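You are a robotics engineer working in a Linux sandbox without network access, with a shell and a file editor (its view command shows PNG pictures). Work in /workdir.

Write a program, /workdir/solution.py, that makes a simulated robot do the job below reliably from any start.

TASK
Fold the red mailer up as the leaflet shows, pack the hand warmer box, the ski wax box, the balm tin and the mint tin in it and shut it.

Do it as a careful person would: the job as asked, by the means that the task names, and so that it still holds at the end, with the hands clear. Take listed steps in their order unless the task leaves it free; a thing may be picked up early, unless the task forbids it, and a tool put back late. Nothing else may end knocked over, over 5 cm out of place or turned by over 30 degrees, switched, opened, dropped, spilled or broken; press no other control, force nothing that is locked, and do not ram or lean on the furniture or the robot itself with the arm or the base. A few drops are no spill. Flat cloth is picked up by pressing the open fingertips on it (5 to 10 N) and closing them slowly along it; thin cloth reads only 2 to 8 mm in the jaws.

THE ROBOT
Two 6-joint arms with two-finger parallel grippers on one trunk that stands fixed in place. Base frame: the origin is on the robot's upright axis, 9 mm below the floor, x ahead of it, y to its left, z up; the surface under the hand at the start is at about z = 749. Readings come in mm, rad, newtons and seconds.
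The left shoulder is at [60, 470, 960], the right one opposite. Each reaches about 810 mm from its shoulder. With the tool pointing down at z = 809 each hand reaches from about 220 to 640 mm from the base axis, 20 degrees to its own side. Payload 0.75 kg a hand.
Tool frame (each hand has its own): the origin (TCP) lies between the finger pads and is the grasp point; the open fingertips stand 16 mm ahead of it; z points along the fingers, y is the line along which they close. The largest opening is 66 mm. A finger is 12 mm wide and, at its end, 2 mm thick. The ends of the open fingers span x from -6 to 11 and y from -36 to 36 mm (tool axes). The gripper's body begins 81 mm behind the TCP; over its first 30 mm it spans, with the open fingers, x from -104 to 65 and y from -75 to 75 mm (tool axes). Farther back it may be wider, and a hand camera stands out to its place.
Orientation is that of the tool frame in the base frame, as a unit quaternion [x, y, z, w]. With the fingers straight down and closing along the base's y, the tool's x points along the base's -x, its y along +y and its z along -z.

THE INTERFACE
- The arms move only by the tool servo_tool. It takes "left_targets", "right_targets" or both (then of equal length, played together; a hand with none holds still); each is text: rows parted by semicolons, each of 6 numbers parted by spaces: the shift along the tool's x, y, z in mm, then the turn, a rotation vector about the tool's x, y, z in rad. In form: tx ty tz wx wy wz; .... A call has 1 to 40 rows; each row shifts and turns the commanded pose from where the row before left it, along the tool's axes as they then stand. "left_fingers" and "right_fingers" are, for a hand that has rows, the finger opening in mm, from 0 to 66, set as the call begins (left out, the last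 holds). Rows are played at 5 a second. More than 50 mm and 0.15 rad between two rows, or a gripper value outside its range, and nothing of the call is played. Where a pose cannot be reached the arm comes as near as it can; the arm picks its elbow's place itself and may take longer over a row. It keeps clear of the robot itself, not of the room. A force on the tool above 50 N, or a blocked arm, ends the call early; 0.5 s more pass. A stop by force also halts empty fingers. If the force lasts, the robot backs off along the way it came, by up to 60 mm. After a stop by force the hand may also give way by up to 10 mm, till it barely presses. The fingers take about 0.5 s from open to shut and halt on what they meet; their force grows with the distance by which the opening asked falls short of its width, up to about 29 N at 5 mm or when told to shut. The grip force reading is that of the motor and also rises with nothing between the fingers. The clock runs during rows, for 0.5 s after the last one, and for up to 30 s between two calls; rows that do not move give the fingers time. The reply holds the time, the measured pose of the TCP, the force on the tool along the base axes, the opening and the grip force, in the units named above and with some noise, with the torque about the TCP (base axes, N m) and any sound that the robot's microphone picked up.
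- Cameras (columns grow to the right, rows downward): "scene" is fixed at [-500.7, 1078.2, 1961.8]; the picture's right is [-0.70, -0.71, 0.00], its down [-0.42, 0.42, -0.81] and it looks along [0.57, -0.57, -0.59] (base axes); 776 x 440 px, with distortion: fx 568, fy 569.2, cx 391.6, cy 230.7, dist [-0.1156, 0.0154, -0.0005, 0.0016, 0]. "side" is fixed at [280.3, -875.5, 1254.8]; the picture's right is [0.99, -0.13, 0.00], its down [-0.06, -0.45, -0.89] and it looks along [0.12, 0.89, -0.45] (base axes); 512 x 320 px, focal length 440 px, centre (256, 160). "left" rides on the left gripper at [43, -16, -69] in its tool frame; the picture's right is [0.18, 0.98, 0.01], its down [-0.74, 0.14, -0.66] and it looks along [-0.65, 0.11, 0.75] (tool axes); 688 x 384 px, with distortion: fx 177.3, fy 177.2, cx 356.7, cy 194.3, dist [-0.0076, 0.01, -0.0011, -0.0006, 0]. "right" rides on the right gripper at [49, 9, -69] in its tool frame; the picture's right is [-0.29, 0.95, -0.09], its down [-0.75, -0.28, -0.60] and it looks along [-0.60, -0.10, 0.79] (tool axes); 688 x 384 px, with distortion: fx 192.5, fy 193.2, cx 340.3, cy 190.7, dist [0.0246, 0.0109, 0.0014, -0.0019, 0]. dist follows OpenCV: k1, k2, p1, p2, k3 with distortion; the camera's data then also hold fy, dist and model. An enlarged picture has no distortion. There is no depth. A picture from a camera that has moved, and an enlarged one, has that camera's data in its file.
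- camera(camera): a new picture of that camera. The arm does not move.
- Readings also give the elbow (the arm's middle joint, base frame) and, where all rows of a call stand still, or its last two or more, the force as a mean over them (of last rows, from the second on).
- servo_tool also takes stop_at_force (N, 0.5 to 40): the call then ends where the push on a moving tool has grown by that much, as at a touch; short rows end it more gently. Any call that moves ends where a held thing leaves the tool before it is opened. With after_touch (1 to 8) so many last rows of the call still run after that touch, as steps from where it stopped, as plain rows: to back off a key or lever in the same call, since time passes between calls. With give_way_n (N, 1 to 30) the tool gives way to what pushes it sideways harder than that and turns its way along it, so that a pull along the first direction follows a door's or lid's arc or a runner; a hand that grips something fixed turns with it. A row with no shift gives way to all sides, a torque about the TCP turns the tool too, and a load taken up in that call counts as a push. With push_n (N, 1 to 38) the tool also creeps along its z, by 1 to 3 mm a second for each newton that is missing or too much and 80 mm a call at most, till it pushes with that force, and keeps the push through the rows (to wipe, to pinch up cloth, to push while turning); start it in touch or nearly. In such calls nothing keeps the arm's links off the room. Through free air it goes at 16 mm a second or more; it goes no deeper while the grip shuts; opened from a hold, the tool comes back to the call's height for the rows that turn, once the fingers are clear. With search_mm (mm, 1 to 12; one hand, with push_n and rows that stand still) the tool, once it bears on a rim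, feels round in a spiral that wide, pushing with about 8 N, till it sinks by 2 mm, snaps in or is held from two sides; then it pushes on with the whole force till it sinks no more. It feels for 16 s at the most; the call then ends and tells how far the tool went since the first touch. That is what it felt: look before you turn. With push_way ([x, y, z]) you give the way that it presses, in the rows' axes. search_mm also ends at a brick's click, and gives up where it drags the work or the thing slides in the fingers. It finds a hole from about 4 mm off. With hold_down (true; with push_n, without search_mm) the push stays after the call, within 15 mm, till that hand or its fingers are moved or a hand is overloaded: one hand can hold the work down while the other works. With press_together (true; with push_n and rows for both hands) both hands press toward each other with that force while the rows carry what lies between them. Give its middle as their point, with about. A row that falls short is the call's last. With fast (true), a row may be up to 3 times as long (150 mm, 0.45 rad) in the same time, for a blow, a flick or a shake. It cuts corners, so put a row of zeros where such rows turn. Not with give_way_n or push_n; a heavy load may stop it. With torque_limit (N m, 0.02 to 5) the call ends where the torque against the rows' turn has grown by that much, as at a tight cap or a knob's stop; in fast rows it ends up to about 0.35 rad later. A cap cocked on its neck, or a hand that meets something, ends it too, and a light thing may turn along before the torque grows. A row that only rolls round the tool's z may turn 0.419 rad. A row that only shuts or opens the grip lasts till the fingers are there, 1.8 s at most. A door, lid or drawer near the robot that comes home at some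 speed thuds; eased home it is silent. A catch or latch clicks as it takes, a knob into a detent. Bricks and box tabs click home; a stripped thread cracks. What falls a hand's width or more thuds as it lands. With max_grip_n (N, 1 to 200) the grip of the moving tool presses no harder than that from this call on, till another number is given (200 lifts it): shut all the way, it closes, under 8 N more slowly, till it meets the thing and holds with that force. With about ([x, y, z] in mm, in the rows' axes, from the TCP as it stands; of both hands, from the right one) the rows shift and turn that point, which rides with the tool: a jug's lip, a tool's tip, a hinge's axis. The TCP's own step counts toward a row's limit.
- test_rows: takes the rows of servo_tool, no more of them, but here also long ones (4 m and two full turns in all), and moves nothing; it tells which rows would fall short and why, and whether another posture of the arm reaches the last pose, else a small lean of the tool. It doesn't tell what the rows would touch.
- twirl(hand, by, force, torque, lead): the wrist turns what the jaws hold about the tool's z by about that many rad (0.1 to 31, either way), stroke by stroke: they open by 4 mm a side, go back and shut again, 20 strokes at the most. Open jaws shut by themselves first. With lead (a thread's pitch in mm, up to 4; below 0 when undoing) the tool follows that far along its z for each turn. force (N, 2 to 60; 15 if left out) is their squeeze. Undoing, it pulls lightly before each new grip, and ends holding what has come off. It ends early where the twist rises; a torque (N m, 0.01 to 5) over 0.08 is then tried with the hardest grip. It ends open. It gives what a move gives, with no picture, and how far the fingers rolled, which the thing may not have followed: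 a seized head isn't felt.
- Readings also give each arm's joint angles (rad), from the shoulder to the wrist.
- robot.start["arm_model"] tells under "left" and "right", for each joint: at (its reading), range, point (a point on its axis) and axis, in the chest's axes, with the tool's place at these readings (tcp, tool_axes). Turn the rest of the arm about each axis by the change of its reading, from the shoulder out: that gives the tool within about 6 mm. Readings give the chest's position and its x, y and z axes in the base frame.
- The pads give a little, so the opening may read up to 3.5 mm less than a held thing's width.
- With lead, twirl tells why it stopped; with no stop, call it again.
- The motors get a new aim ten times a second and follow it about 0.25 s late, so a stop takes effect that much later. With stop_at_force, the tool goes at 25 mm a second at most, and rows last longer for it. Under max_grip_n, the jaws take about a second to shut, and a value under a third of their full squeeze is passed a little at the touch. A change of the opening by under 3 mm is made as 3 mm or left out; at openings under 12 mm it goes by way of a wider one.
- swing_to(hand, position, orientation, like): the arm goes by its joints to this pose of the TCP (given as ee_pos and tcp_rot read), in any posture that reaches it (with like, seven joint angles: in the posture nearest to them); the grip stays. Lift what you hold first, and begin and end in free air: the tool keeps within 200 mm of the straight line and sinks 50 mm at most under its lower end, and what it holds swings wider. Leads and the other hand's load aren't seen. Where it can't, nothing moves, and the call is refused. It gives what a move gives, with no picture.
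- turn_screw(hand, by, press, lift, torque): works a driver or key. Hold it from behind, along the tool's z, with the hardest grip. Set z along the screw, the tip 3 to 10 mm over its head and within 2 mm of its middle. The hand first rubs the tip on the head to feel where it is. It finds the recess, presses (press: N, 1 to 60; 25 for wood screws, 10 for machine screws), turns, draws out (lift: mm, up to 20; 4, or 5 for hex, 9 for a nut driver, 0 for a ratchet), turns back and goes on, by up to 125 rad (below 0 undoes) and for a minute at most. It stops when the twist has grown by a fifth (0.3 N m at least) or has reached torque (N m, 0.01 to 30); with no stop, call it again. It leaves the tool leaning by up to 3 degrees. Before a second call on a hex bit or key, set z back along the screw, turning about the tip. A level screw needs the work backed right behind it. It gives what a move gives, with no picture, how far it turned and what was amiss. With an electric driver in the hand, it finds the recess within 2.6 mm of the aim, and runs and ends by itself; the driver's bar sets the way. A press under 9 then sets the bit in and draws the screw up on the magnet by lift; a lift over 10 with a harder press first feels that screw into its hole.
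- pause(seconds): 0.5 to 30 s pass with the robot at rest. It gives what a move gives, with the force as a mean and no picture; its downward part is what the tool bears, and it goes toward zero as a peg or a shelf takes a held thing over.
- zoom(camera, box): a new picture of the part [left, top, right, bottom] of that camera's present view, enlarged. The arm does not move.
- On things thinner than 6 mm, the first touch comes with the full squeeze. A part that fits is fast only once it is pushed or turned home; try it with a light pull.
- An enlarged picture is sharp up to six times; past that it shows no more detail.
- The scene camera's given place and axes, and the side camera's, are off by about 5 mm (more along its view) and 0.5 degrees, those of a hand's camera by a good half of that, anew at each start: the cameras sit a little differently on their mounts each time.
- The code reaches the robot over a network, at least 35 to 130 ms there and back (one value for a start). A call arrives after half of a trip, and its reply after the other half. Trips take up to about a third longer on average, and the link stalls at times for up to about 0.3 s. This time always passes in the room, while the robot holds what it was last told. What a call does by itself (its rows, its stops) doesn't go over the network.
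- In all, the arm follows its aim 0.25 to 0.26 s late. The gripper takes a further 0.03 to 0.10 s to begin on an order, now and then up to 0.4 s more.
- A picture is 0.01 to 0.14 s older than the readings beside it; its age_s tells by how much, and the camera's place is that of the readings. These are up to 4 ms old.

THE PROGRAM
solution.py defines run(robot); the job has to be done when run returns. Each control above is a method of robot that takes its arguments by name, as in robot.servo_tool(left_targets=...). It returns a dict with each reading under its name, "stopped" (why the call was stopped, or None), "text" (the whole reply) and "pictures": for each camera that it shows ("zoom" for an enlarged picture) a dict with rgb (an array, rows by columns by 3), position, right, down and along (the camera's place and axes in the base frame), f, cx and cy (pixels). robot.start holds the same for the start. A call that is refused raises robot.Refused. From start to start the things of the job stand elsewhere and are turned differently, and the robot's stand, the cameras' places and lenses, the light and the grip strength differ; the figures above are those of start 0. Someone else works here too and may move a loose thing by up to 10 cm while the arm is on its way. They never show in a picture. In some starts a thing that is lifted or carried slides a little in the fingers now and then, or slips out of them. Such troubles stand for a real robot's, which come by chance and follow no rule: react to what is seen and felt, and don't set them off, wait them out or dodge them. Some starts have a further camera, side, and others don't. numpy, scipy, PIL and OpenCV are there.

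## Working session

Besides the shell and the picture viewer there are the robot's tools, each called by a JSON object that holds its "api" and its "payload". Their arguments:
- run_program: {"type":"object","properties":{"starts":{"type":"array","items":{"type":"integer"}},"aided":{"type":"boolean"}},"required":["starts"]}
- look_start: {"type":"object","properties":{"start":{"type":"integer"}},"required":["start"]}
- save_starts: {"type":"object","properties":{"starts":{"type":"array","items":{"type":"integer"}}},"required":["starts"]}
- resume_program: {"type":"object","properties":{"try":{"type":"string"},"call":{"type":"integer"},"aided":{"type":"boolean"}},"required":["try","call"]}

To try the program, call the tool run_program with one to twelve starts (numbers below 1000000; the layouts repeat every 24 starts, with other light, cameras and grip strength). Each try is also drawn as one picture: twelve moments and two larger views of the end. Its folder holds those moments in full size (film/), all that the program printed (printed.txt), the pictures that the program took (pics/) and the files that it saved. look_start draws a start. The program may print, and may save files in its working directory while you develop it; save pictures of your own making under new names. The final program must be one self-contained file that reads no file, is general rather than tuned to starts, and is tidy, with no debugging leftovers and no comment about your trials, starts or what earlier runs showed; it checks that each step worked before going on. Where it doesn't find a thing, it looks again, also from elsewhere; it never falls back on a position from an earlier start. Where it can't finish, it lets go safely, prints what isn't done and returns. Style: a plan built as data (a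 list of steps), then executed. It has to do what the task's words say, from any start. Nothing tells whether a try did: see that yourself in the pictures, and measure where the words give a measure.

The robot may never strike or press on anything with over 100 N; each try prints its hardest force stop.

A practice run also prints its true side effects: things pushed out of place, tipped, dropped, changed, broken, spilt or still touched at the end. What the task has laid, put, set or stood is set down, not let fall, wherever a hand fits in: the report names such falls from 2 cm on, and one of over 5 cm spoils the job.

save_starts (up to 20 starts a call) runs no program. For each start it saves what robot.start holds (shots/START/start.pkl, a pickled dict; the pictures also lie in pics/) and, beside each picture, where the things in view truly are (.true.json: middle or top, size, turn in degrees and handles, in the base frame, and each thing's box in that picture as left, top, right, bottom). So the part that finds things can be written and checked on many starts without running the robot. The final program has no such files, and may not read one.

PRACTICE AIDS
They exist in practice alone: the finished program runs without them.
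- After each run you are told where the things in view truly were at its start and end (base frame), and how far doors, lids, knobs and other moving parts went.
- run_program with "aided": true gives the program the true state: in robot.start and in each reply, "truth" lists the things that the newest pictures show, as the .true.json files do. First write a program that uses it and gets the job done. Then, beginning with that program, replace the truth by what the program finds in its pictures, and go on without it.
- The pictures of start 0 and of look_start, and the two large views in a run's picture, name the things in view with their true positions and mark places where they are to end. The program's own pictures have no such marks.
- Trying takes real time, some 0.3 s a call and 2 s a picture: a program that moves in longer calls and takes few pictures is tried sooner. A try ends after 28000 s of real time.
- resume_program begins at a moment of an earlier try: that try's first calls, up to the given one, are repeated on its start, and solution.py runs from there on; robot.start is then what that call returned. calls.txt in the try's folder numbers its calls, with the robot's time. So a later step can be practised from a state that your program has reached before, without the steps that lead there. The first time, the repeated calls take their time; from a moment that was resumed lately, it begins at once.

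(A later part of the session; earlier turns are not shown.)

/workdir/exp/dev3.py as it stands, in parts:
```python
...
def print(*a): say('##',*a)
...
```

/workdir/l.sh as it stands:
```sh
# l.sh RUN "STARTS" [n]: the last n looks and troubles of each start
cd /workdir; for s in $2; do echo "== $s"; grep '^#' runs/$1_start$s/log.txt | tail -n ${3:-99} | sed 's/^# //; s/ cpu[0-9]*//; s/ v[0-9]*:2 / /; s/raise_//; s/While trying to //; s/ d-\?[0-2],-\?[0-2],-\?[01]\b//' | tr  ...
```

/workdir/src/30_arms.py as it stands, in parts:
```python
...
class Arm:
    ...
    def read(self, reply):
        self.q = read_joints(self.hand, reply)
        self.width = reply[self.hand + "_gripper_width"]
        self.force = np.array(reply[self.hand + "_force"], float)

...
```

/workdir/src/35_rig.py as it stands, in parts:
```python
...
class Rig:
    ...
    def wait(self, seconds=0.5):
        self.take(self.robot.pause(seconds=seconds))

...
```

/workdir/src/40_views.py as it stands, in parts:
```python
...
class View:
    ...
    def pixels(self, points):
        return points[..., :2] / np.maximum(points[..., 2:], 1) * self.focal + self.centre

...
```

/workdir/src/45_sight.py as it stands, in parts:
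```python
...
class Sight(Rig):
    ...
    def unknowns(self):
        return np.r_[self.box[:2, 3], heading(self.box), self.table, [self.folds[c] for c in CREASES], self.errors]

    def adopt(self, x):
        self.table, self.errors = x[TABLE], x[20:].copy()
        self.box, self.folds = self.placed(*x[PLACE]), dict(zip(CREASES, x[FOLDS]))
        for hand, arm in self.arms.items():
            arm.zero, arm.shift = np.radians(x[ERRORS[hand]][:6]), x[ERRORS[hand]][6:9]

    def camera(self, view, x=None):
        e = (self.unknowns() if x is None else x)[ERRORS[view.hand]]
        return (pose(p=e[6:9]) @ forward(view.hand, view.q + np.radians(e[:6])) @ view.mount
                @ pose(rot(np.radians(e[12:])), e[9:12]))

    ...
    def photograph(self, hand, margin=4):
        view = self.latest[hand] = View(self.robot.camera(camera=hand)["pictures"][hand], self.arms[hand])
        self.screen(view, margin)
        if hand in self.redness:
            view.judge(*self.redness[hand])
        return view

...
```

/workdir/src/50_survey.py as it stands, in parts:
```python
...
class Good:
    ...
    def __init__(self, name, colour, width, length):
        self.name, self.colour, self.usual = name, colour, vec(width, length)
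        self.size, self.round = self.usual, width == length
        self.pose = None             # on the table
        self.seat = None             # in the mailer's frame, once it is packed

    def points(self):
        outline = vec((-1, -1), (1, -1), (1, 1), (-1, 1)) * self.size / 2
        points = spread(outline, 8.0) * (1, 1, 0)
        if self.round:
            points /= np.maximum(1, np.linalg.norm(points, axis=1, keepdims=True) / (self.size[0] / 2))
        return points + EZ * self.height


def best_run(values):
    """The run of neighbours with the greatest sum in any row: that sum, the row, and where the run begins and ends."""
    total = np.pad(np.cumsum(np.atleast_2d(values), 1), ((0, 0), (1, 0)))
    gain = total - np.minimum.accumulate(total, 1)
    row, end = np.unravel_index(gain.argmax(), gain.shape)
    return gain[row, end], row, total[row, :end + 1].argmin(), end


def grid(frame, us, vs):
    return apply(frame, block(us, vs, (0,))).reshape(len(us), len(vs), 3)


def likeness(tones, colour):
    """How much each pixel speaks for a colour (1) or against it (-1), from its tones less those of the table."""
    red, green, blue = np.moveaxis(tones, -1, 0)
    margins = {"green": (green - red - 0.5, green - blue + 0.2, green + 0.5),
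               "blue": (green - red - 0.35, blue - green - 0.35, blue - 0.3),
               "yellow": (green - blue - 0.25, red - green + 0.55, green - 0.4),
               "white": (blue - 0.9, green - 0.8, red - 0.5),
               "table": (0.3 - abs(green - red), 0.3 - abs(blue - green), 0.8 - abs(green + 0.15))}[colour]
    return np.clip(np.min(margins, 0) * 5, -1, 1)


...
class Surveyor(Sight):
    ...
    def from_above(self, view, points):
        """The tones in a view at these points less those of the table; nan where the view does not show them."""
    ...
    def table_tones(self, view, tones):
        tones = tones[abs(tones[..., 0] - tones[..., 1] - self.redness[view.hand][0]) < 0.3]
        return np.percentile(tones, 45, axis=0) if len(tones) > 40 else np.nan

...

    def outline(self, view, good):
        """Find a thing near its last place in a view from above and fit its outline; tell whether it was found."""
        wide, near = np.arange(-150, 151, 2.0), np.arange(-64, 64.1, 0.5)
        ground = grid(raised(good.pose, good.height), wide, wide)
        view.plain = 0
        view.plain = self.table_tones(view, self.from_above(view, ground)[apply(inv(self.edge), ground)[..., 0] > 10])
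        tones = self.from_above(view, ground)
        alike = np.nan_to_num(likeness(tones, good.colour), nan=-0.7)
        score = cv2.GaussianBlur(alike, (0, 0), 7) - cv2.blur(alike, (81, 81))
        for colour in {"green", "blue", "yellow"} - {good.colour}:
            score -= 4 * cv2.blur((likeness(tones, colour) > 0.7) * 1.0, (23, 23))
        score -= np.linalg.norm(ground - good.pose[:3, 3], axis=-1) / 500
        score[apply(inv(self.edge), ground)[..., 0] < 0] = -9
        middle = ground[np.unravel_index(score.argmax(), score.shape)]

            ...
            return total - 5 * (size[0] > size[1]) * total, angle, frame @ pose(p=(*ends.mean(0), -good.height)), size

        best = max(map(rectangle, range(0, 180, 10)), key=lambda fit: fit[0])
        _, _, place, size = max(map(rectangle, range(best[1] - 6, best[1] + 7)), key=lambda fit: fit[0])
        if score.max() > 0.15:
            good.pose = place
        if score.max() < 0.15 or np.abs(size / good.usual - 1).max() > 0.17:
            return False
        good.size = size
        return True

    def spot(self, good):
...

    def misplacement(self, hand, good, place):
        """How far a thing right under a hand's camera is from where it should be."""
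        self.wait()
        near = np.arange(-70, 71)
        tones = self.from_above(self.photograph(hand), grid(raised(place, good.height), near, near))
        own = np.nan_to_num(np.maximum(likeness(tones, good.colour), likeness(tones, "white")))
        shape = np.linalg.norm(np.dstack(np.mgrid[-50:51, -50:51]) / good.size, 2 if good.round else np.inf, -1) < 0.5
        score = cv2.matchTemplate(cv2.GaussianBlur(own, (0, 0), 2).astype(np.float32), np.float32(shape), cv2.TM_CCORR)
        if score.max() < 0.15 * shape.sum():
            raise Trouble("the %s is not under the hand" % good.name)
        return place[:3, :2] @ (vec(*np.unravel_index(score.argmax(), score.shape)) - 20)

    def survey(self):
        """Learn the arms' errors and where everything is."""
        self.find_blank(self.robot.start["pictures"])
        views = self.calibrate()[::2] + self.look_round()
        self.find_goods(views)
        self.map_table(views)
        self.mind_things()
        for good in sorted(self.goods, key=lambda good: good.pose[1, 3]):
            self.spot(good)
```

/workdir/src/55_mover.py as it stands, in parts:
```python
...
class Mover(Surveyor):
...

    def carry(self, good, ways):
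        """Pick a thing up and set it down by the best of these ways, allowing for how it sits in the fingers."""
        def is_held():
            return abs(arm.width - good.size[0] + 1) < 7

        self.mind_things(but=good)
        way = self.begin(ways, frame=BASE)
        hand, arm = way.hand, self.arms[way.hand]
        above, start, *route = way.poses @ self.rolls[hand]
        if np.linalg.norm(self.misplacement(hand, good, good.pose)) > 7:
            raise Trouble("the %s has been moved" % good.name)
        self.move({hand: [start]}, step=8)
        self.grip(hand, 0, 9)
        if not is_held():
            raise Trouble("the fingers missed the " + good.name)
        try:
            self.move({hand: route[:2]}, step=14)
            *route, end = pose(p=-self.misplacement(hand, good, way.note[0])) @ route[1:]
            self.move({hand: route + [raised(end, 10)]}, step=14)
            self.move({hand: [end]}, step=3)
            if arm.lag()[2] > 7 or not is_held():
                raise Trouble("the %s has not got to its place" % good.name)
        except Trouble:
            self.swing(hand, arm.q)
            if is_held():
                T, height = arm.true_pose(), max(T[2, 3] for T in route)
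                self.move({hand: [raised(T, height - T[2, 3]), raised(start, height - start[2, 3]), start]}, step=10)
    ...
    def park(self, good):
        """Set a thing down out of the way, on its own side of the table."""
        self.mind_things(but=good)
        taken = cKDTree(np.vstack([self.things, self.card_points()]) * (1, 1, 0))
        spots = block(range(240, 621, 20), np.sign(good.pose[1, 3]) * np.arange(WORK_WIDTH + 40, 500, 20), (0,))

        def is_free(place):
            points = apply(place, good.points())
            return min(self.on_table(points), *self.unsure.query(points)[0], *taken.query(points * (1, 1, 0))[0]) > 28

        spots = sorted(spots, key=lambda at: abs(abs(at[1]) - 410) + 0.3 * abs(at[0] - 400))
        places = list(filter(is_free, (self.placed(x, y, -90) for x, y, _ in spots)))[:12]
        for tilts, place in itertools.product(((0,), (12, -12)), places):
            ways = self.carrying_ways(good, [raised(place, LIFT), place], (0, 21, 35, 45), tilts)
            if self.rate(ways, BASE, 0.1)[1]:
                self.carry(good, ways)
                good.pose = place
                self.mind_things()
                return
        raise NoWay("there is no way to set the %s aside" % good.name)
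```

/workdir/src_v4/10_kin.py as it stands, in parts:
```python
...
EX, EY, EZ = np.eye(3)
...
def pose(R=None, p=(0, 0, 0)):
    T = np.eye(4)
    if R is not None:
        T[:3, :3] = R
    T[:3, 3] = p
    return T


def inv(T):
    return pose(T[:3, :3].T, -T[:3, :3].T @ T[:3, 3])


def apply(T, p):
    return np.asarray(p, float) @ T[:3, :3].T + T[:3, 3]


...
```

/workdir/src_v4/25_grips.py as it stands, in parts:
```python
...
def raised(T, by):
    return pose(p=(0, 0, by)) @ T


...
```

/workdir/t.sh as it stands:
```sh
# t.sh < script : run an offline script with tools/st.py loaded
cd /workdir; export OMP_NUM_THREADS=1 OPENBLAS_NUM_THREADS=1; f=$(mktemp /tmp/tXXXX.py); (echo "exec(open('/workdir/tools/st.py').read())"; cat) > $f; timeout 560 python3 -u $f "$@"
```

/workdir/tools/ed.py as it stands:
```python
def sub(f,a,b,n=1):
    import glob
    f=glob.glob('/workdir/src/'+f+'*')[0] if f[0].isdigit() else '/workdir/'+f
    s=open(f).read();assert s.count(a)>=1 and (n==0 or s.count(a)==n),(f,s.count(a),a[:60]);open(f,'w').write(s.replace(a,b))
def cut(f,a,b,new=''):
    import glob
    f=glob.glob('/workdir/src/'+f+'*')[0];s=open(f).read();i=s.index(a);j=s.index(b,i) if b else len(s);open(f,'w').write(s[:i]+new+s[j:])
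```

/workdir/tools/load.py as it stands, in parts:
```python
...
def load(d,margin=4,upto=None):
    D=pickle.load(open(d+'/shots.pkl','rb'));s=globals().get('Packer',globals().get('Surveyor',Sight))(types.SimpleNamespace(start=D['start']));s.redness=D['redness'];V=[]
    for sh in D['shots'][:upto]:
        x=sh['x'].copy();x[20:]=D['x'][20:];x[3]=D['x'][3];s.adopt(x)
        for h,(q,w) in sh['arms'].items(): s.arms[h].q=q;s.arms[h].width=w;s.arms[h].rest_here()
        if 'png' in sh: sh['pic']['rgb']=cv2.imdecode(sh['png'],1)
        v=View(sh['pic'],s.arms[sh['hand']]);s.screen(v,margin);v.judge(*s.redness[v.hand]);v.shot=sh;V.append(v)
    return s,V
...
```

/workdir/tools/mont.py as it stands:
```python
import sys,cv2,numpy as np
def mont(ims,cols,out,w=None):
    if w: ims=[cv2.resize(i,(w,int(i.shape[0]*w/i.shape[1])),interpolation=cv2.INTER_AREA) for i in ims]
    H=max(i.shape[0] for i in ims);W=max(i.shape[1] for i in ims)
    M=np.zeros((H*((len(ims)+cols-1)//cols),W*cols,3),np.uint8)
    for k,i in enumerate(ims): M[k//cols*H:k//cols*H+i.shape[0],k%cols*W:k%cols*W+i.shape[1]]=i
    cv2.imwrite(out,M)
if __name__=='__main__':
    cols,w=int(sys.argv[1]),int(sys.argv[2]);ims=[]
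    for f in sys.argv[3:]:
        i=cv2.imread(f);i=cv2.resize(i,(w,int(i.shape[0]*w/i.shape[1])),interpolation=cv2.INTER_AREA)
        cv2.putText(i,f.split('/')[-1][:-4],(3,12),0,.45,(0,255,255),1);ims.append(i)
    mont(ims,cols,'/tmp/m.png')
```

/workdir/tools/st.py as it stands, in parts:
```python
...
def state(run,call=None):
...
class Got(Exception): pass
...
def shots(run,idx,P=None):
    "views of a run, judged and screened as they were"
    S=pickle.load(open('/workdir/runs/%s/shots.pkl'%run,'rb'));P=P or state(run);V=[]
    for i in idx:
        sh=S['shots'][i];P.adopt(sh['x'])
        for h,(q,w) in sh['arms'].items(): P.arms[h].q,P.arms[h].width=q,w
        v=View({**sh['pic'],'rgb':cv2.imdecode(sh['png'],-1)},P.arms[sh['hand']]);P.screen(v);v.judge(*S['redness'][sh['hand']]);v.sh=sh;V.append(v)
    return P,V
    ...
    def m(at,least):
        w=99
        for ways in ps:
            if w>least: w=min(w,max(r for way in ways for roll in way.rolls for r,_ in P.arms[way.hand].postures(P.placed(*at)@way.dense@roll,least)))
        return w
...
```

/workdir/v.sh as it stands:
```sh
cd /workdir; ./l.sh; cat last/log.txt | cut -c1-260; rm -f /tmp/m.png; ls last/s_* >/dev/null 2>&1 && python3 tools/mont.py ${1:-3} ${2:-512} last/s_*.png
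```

```bash
cd /workdir && cat > tools/mis.py <<'E'
exec(open('/workdir/tools/st.py').read())
def misviews(run):
    S=pickle.load(open('/workdir/runs/%s/shots.pkl'%run,'rb'))['shots'];idx=[i for i,s in enumerate(S) if 'mis' in s];P=state(run);P.contents=[]
    for i,v in zip(idx,shots(run,idx,P)[1]):
        sh=v.sh;P.adopt(sh['x']);name,size,place=sh['mis'];g=[g for g in P.goods if g.name==name][0];g.size=size
        yield i,P,v,g,place,apply(inv(place)@sh['off'],sh['items'][name]['centre']) if name in sh['items'] else np.zeros(3)
E
./t.sh <<'E'
exec(open('tools/mis.py').read())
ims=[]
for s,want in ((4,(41,42)),(5,(41,)),(9,(42,)),(12,(36,)),(13,(41,50)),(1,(36,))):
    for i,P,v,g,place,t in misviews('071_start%d'%s):
        if i in want:
            near=np.arange(-70,71);G=grid(raised(place,g.height),near,near);P.from_above(v,G);print(s,i,v.plain,P.redness[v.hand][0])
            im=(v.rgb*(0.5+0.5*v.clear[...,None])).astype(np.uint8)
            for p in v.pixels(apply(inv(P.camera(v))@place,g.points())): cv2.circle(im,tuple(p.astype(int).tolist()),1,(255,0,255),-1)
            ims.append(cv2.resize(im,(420,234)))
cv2.imwrite('/tmp/m.png',np.vstack([np.hstack(ims[:4]),np.hstack(ims[4:])])[...,::-1])
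E
```

```text
4 41 [-1.  -1.3 -1.5] 0.33720696
4 42 [-0.9 -1.2 -1.4] 0.33720696
5 41 nan 0.3212837
9 42 [-0.2 -0.5 -0.9] 0.26287842
12 36 [-0.8 -1.1 -1.2] 0.27679366
13 41 [ 0.  -0.6 -1. ] 0.64545655
13 50 [ 0.1 -0.6 -0.9] 0.64545655
1 36 [-0.5 -0.7 -1. ] 0.1567199
```

View /tmp/m.png

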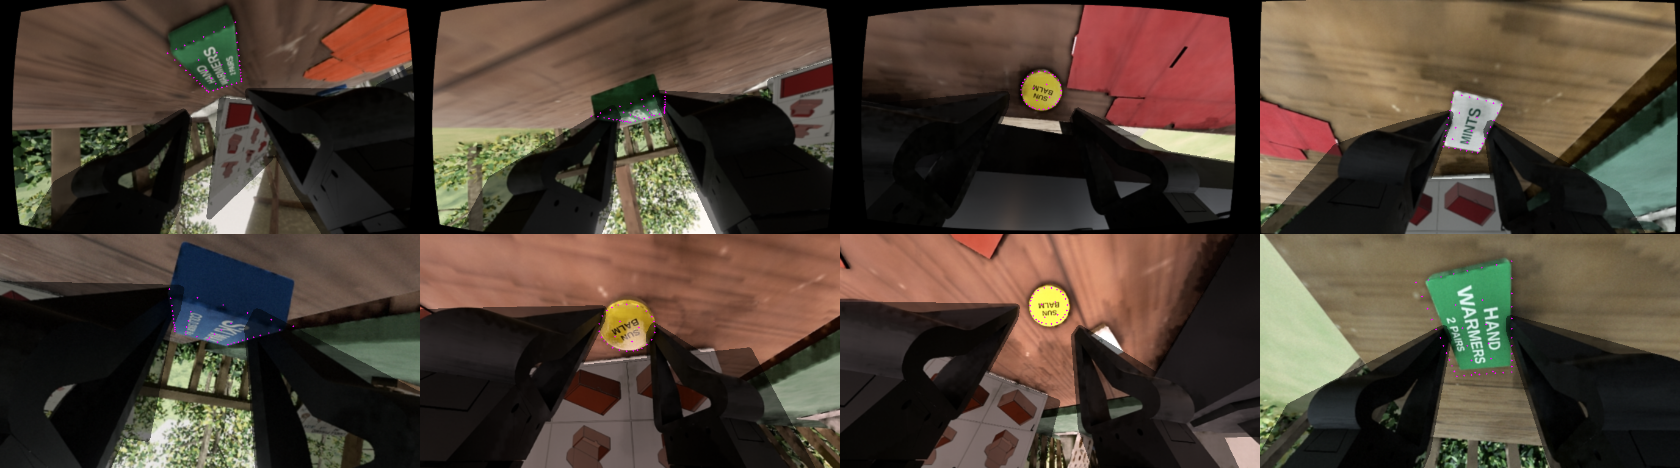

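```bash
cd /workdir && python3 - <<'E'
import sys;sys.path.insert(0,'tools')
from ed import *
cut('50',"    def misplacement","    def survey",'''    def misplacement(self, hand, good, place):
        """How far a thing right under a hand's camera is from where it should be; nan if it is not there at all."""
        self.wait()
        view, near = self.photograph(hand), np.arange(-70, 71)
        self.surroundings(view, raised(place, good.height))
        own = np.nan_to_num(good.resemblance(self.from_above(view, grid(raised(place, good.height), near, near))))
        shifts = np.dstack(np.mgrid[-50:51, -50:51])
        shape, shifts = np.linalg.norm(shifts / good.size, 2 if good.round else np.inf, -1) < 0.5, shifts[30:-30, 30:-30]
        score = cv2.matchTemplate(np.float32(own), np.float32(shape), cv2.TM_CCORR) - 12 * np.linalg.norm(shifts, axis=-1)
        best = np.unravel_index(score.argmax(), score.shape)
        return place[:3, :2] @ shifts[best] * (1 if score[best] > -0.05 * shape.sum() else np.nan)

''')
sub('50','''    def outline(self, view, good):
        """Find a thing near its last place in a view from above and fit its outline; tell whether it was found."""
        wide, near = np.arange(-150, 151, 2.0), np.arange(-64, 64.1, 0.5)
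        ground = grid(raised(good.pose, good.height), wide, wide)
        view.plain = 0
        view.plain = self.table_tones(view, self.from_above(view, ground)[apply(inv(self.edge), ground)[..., 0] > 10])
''','''    def surroundings(self, view, place):
        """Level points round a place; the view's tones are taken against the table there from now on."""
        ground, view.plain = grid(place, *[np.arange(-150, 151, 2.0)] * 2), 0
        view.plain = self.table_tones(view, self.from_above(view, ground)[apply(inv(self.edge), ground)[..., 0] > 10])
        return ground

    def outline(self, view, good):
        """Find a thing near its last place in a view from above and fit its outline; tell whether it was found."""
        ground, near = self.surroundings(view, raised(good.pose, good.height)), np.arange(-64, 64.1, 0.5)
''')
sub('50',"""        good.size = size
""","""        good.size = size
        good.tones = np.nanmedian(self.from_above(view, apply(place, good.points() * (0.8, 0.85, 1))), axis=0)
""")
sub('50',"""        self.seat = None             # in the mailer's frame, once it is packed
""","""        self.seat = None             # in the mailer's frame, once it is packed
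        self.tones = None            # less those of the table
""")
sub('50',"""        return points + EZ * self.height
""",'''        return points + EZ * self.height

    def resemblance(self, tones):
        """How much nearer each pixel is to this thing's tones or its white letters (1) than to the table's (-1)."""
        def distance(by):
            return np.linalg.norm(by - 0.75 * by.mean(-1, keepdims=True), axis=-1)

        nearer = (distance(tones) - distance(tones - self.tones)) / distance(self.tones)
        return np.maximum(np.clip(4 * nearer, -1, 1), likeness(tones, "white"))
''')
sub('50',"red - green + 0.55","red - green + 0.75")
sub('55',"        if np.linalg.norm(self.misplacement(hand, good, good.pose)) > 7:","        if not np.linalg.norm(self.misplacement(hand, good, good.pose)) < 7:")
sub('55',"""            *route, end = pose(p=-self.misplacement(hand, good, way.note[0])) @ route[1:]
""","""            slid = np.nan_to_num(self.misplacement(hand, good, way.note[0])) if exactly else np.zeros(3)
            *route, end = pose(p=-slid) @ route[1:]
""")
sub('55','''    def carry(self, good, ways):
        """Pick a thing up and set it down by the best of these ways, allowing for how it sits in the fingers."""''','''    def carry(self, good, ways, exactly=False):
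        """Pick a thing up and set it down by the best of these ways. exactly: allow for how it sits in the fingers."""''')
sub('65',"self.carry(good, ways)","self.carry(good, ways, exactly=True)")
E
cat > /tmp/m1.py <<'E'
exec(open('tools/mis.py').read())
for s in (1,2,16,4,5,9,12,13,22,7):
    o=[];prev=-9
    for i,P,v,g,place,t in misviews('071_start%d'%s):
        if i!=prev+1:
            x=P.unknowns();sv=shots('071_start%d'%s,[i-1],P)[1][0];g.pose=place;ok=P.outline(sv,g);P.adopt(x);o.append('|'+g.name[0]+'?'*(not ok))
        P.wait=lambda:0;P.photograph=lambda h:v;r=P.misplacement(v.hand,g,place)@place[:3,:2]
        if i!=prev+1 or i>90: o.append('%.0f,%.0f'%tuple(r+1e-6)+('(%.0f,%.0f)'%tuple(t[:2]) if not abs(r-t[:2]).max()<3.5 else ''))
        prev=i
    print(s,' '.join(o))
E
./t.sh < /tmp/m1.py
grep -B7 "missed the balm" runs/071_start22/log.txt | cut -c1-110; for s in 1 2 16; do grep -B3 -A1 "^## W" runs/071_start$s/log.txt | cut -c1-150| tr -d "'"; done
```

```text
1 |h 0,-1 |s 0,0 |b 0,0 |h 1,0 0,0 |s 1,0 0,0 |b 0,0 -1,2 |m 0,0 |m 0,0 0,1
2 |s 0,0 |m 0,0 |h 0,1 |b 1,-1 |h 1,0(2,-6) 0,-1 |s 1,0 -2,-1 |b 0,-1(-6,-1) 1,-2 |m 0,0 1,1 |m 1,0 -1,-1
16 |s 0,1 |m 0,1 |b 0,0 |h 0,0 0,0 |s 1,0 0,1 |b 0,-1 0,0 |m? 0,0 -1,0
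4 |s -1,0 |m 0,2 |h 0,5(-0,-3) |h 0,4(-1,-4) |h -1,5(-1,-3)
5 |s -1,1 |m 0,0 |b 0,0 |b 0,0 |b -1,-1
9 |h 0,1 |b 0,0 |m -1,1 |m -1,1 |m -1,1
12 |s 0,-5 |s -1,-4 |s -1,-4
13 |h 1,1 |b -1,0 |b -1,0 |b 0,0
22 |b 2,1 |b -2,1 |h 0,0 |s 0,0 |h 0,-1 |h 0,0 0,0 |s? 0,1 0,0 |b 1,0 0,0 |m 0,0
7 |h nan,nan(56,44) |h 0,-1 |m -1,1 |b 0,0
 spot ski wax box 1 [-0.2 -0.8] [0.5 1. ] -1
 spot hand warmer box 1 [1.4 1.3] [1. 0.] -1
 spot balm tin 1 [1.4 0.7] [-4.3  0.2] -31
 spot balm tin 1 [1.8 1. ] [-7.1  0.8] -38
 mis v35 balm tin [1. 1.] [1.2 1.7 9.4] 0
   carry c129 l -1,1,-2 w58.0  
   carry c130 l 0,1,-3 w48.2  
## While trying to clear the middle of the table: the fingers missed the balm tin.
  TEXT [stopped in row 3 (right hand): the held thing left the tool]
  TEXT [stopped (right hand): the held thing left the tool]
   roll_ c493 r 0,0,0 w30.7 d0,-4,-1 i+=36
## While trying to raise the right side wall and roll it in: the left arm was stopped: stopped (right hand): the held thing left the tool; the command
## at [(<lambda>, 1959), (roll_side, 1756), (roll_strip, 1719), (work, 649), (move, 615), (play, 2069), (play, 599), (swing, 525)] c49
--
  moved mint tin [448.0, 348.0, 744.0] 57.0 0 in box [-367.3  -23.5    8.4]
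  TEXT [stopped in row 10 (left hand): the held thing left the tool]
   carry c758 l 0,0,0 w13.6  
## While trying to pack the mint tin: a move was cut short: stopped in row 10 (left hand): the held thing left the tool; the commanded pose is now the
## at [(<lambda>, 1949), (pack, 1803), (carry, 1333), (move, 615), (play, 2069), (play, 596)] c759
   fold c212 l 0,0,1 w25.8 d-22,-89,16 fe-=31
   fold c213 l 1,0,0 w25.8 d-22,-89,16 fe-=25
# shift c222 t321 v50:2 cpu1 (410 -24 -112) d1,-1,-1 fe-=25
## While trying to fold the front wall up: the left arm cannot swing there: it found no way there; nothing moved.
## at [(raise_front, 1622), (lift_wall, 1609), (lead_by_ear, 1597), (fold, 1453), (pinch, 1431), (begin, 644), (travel, 569), (swing, 
  TEXT [stopped in row 3 (right hand): the held thing left the tool]
  TEXT [stopped (right hand): the held thing left the tool]
   roll_ c504 r 0,0,0 w32.3  o+=88 t+=98 i+=36
## While trying to raise the right side wall and roll it in: the right arm was stopped: stopped (right hand): the held thing left the tool; the comman
## at [(<lambda>, 1959), (roll_side, 1756), (roll_strip, 1719), (work, 649), (move, 615), (play, 2069), (play, 599), (swing, 525)] c50
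--
   let_g c979 l -2,3,1 w12.0 d2,-5,0 w-=87
   let_g c980 l 0,1,-2 w11.8 d2,-5,0 
   shut c981 l 0,-1,-2 w11.8 d2,-5,0 
## While trying to shut the lid: the left arm has no clear way.
## at [(shut, 1903), (hold_down, 1849), (begin, 644), (travel, 567)] c981
```

```bash
cd /workdir && wc -l src/*.py && cat mk.sh && cat /tmp/o.py && ls runs | tail -12
```

```text
   121 src/10_kin.py
   118 src/20_model.py
    74 src/25_grips.py
   105 src/30_arms.py
   233 src/35_rig.py
   118 src/40_views.py
   281 src/45_sight.py
   237 src/50_survey.py
    78 src/55_mover.py
   210 src/57_handler.py
   183 src/60_folds.py
   169 src/65_packer.py
    51 src/70_plan.py
  1978 total
#!/bin/bash
cd /workdir; for f in src/*.py "$@"; do cat $f; printf '\n\n'; done > solution.py; python3 -m py_compile solution.py
STOP_AFTER=3
069_start0
070_start0
071_start1
071_start12
071_start13
071_start16
071_start2
071_start22
071_start4
071_start5
071_start7
071_start9
```

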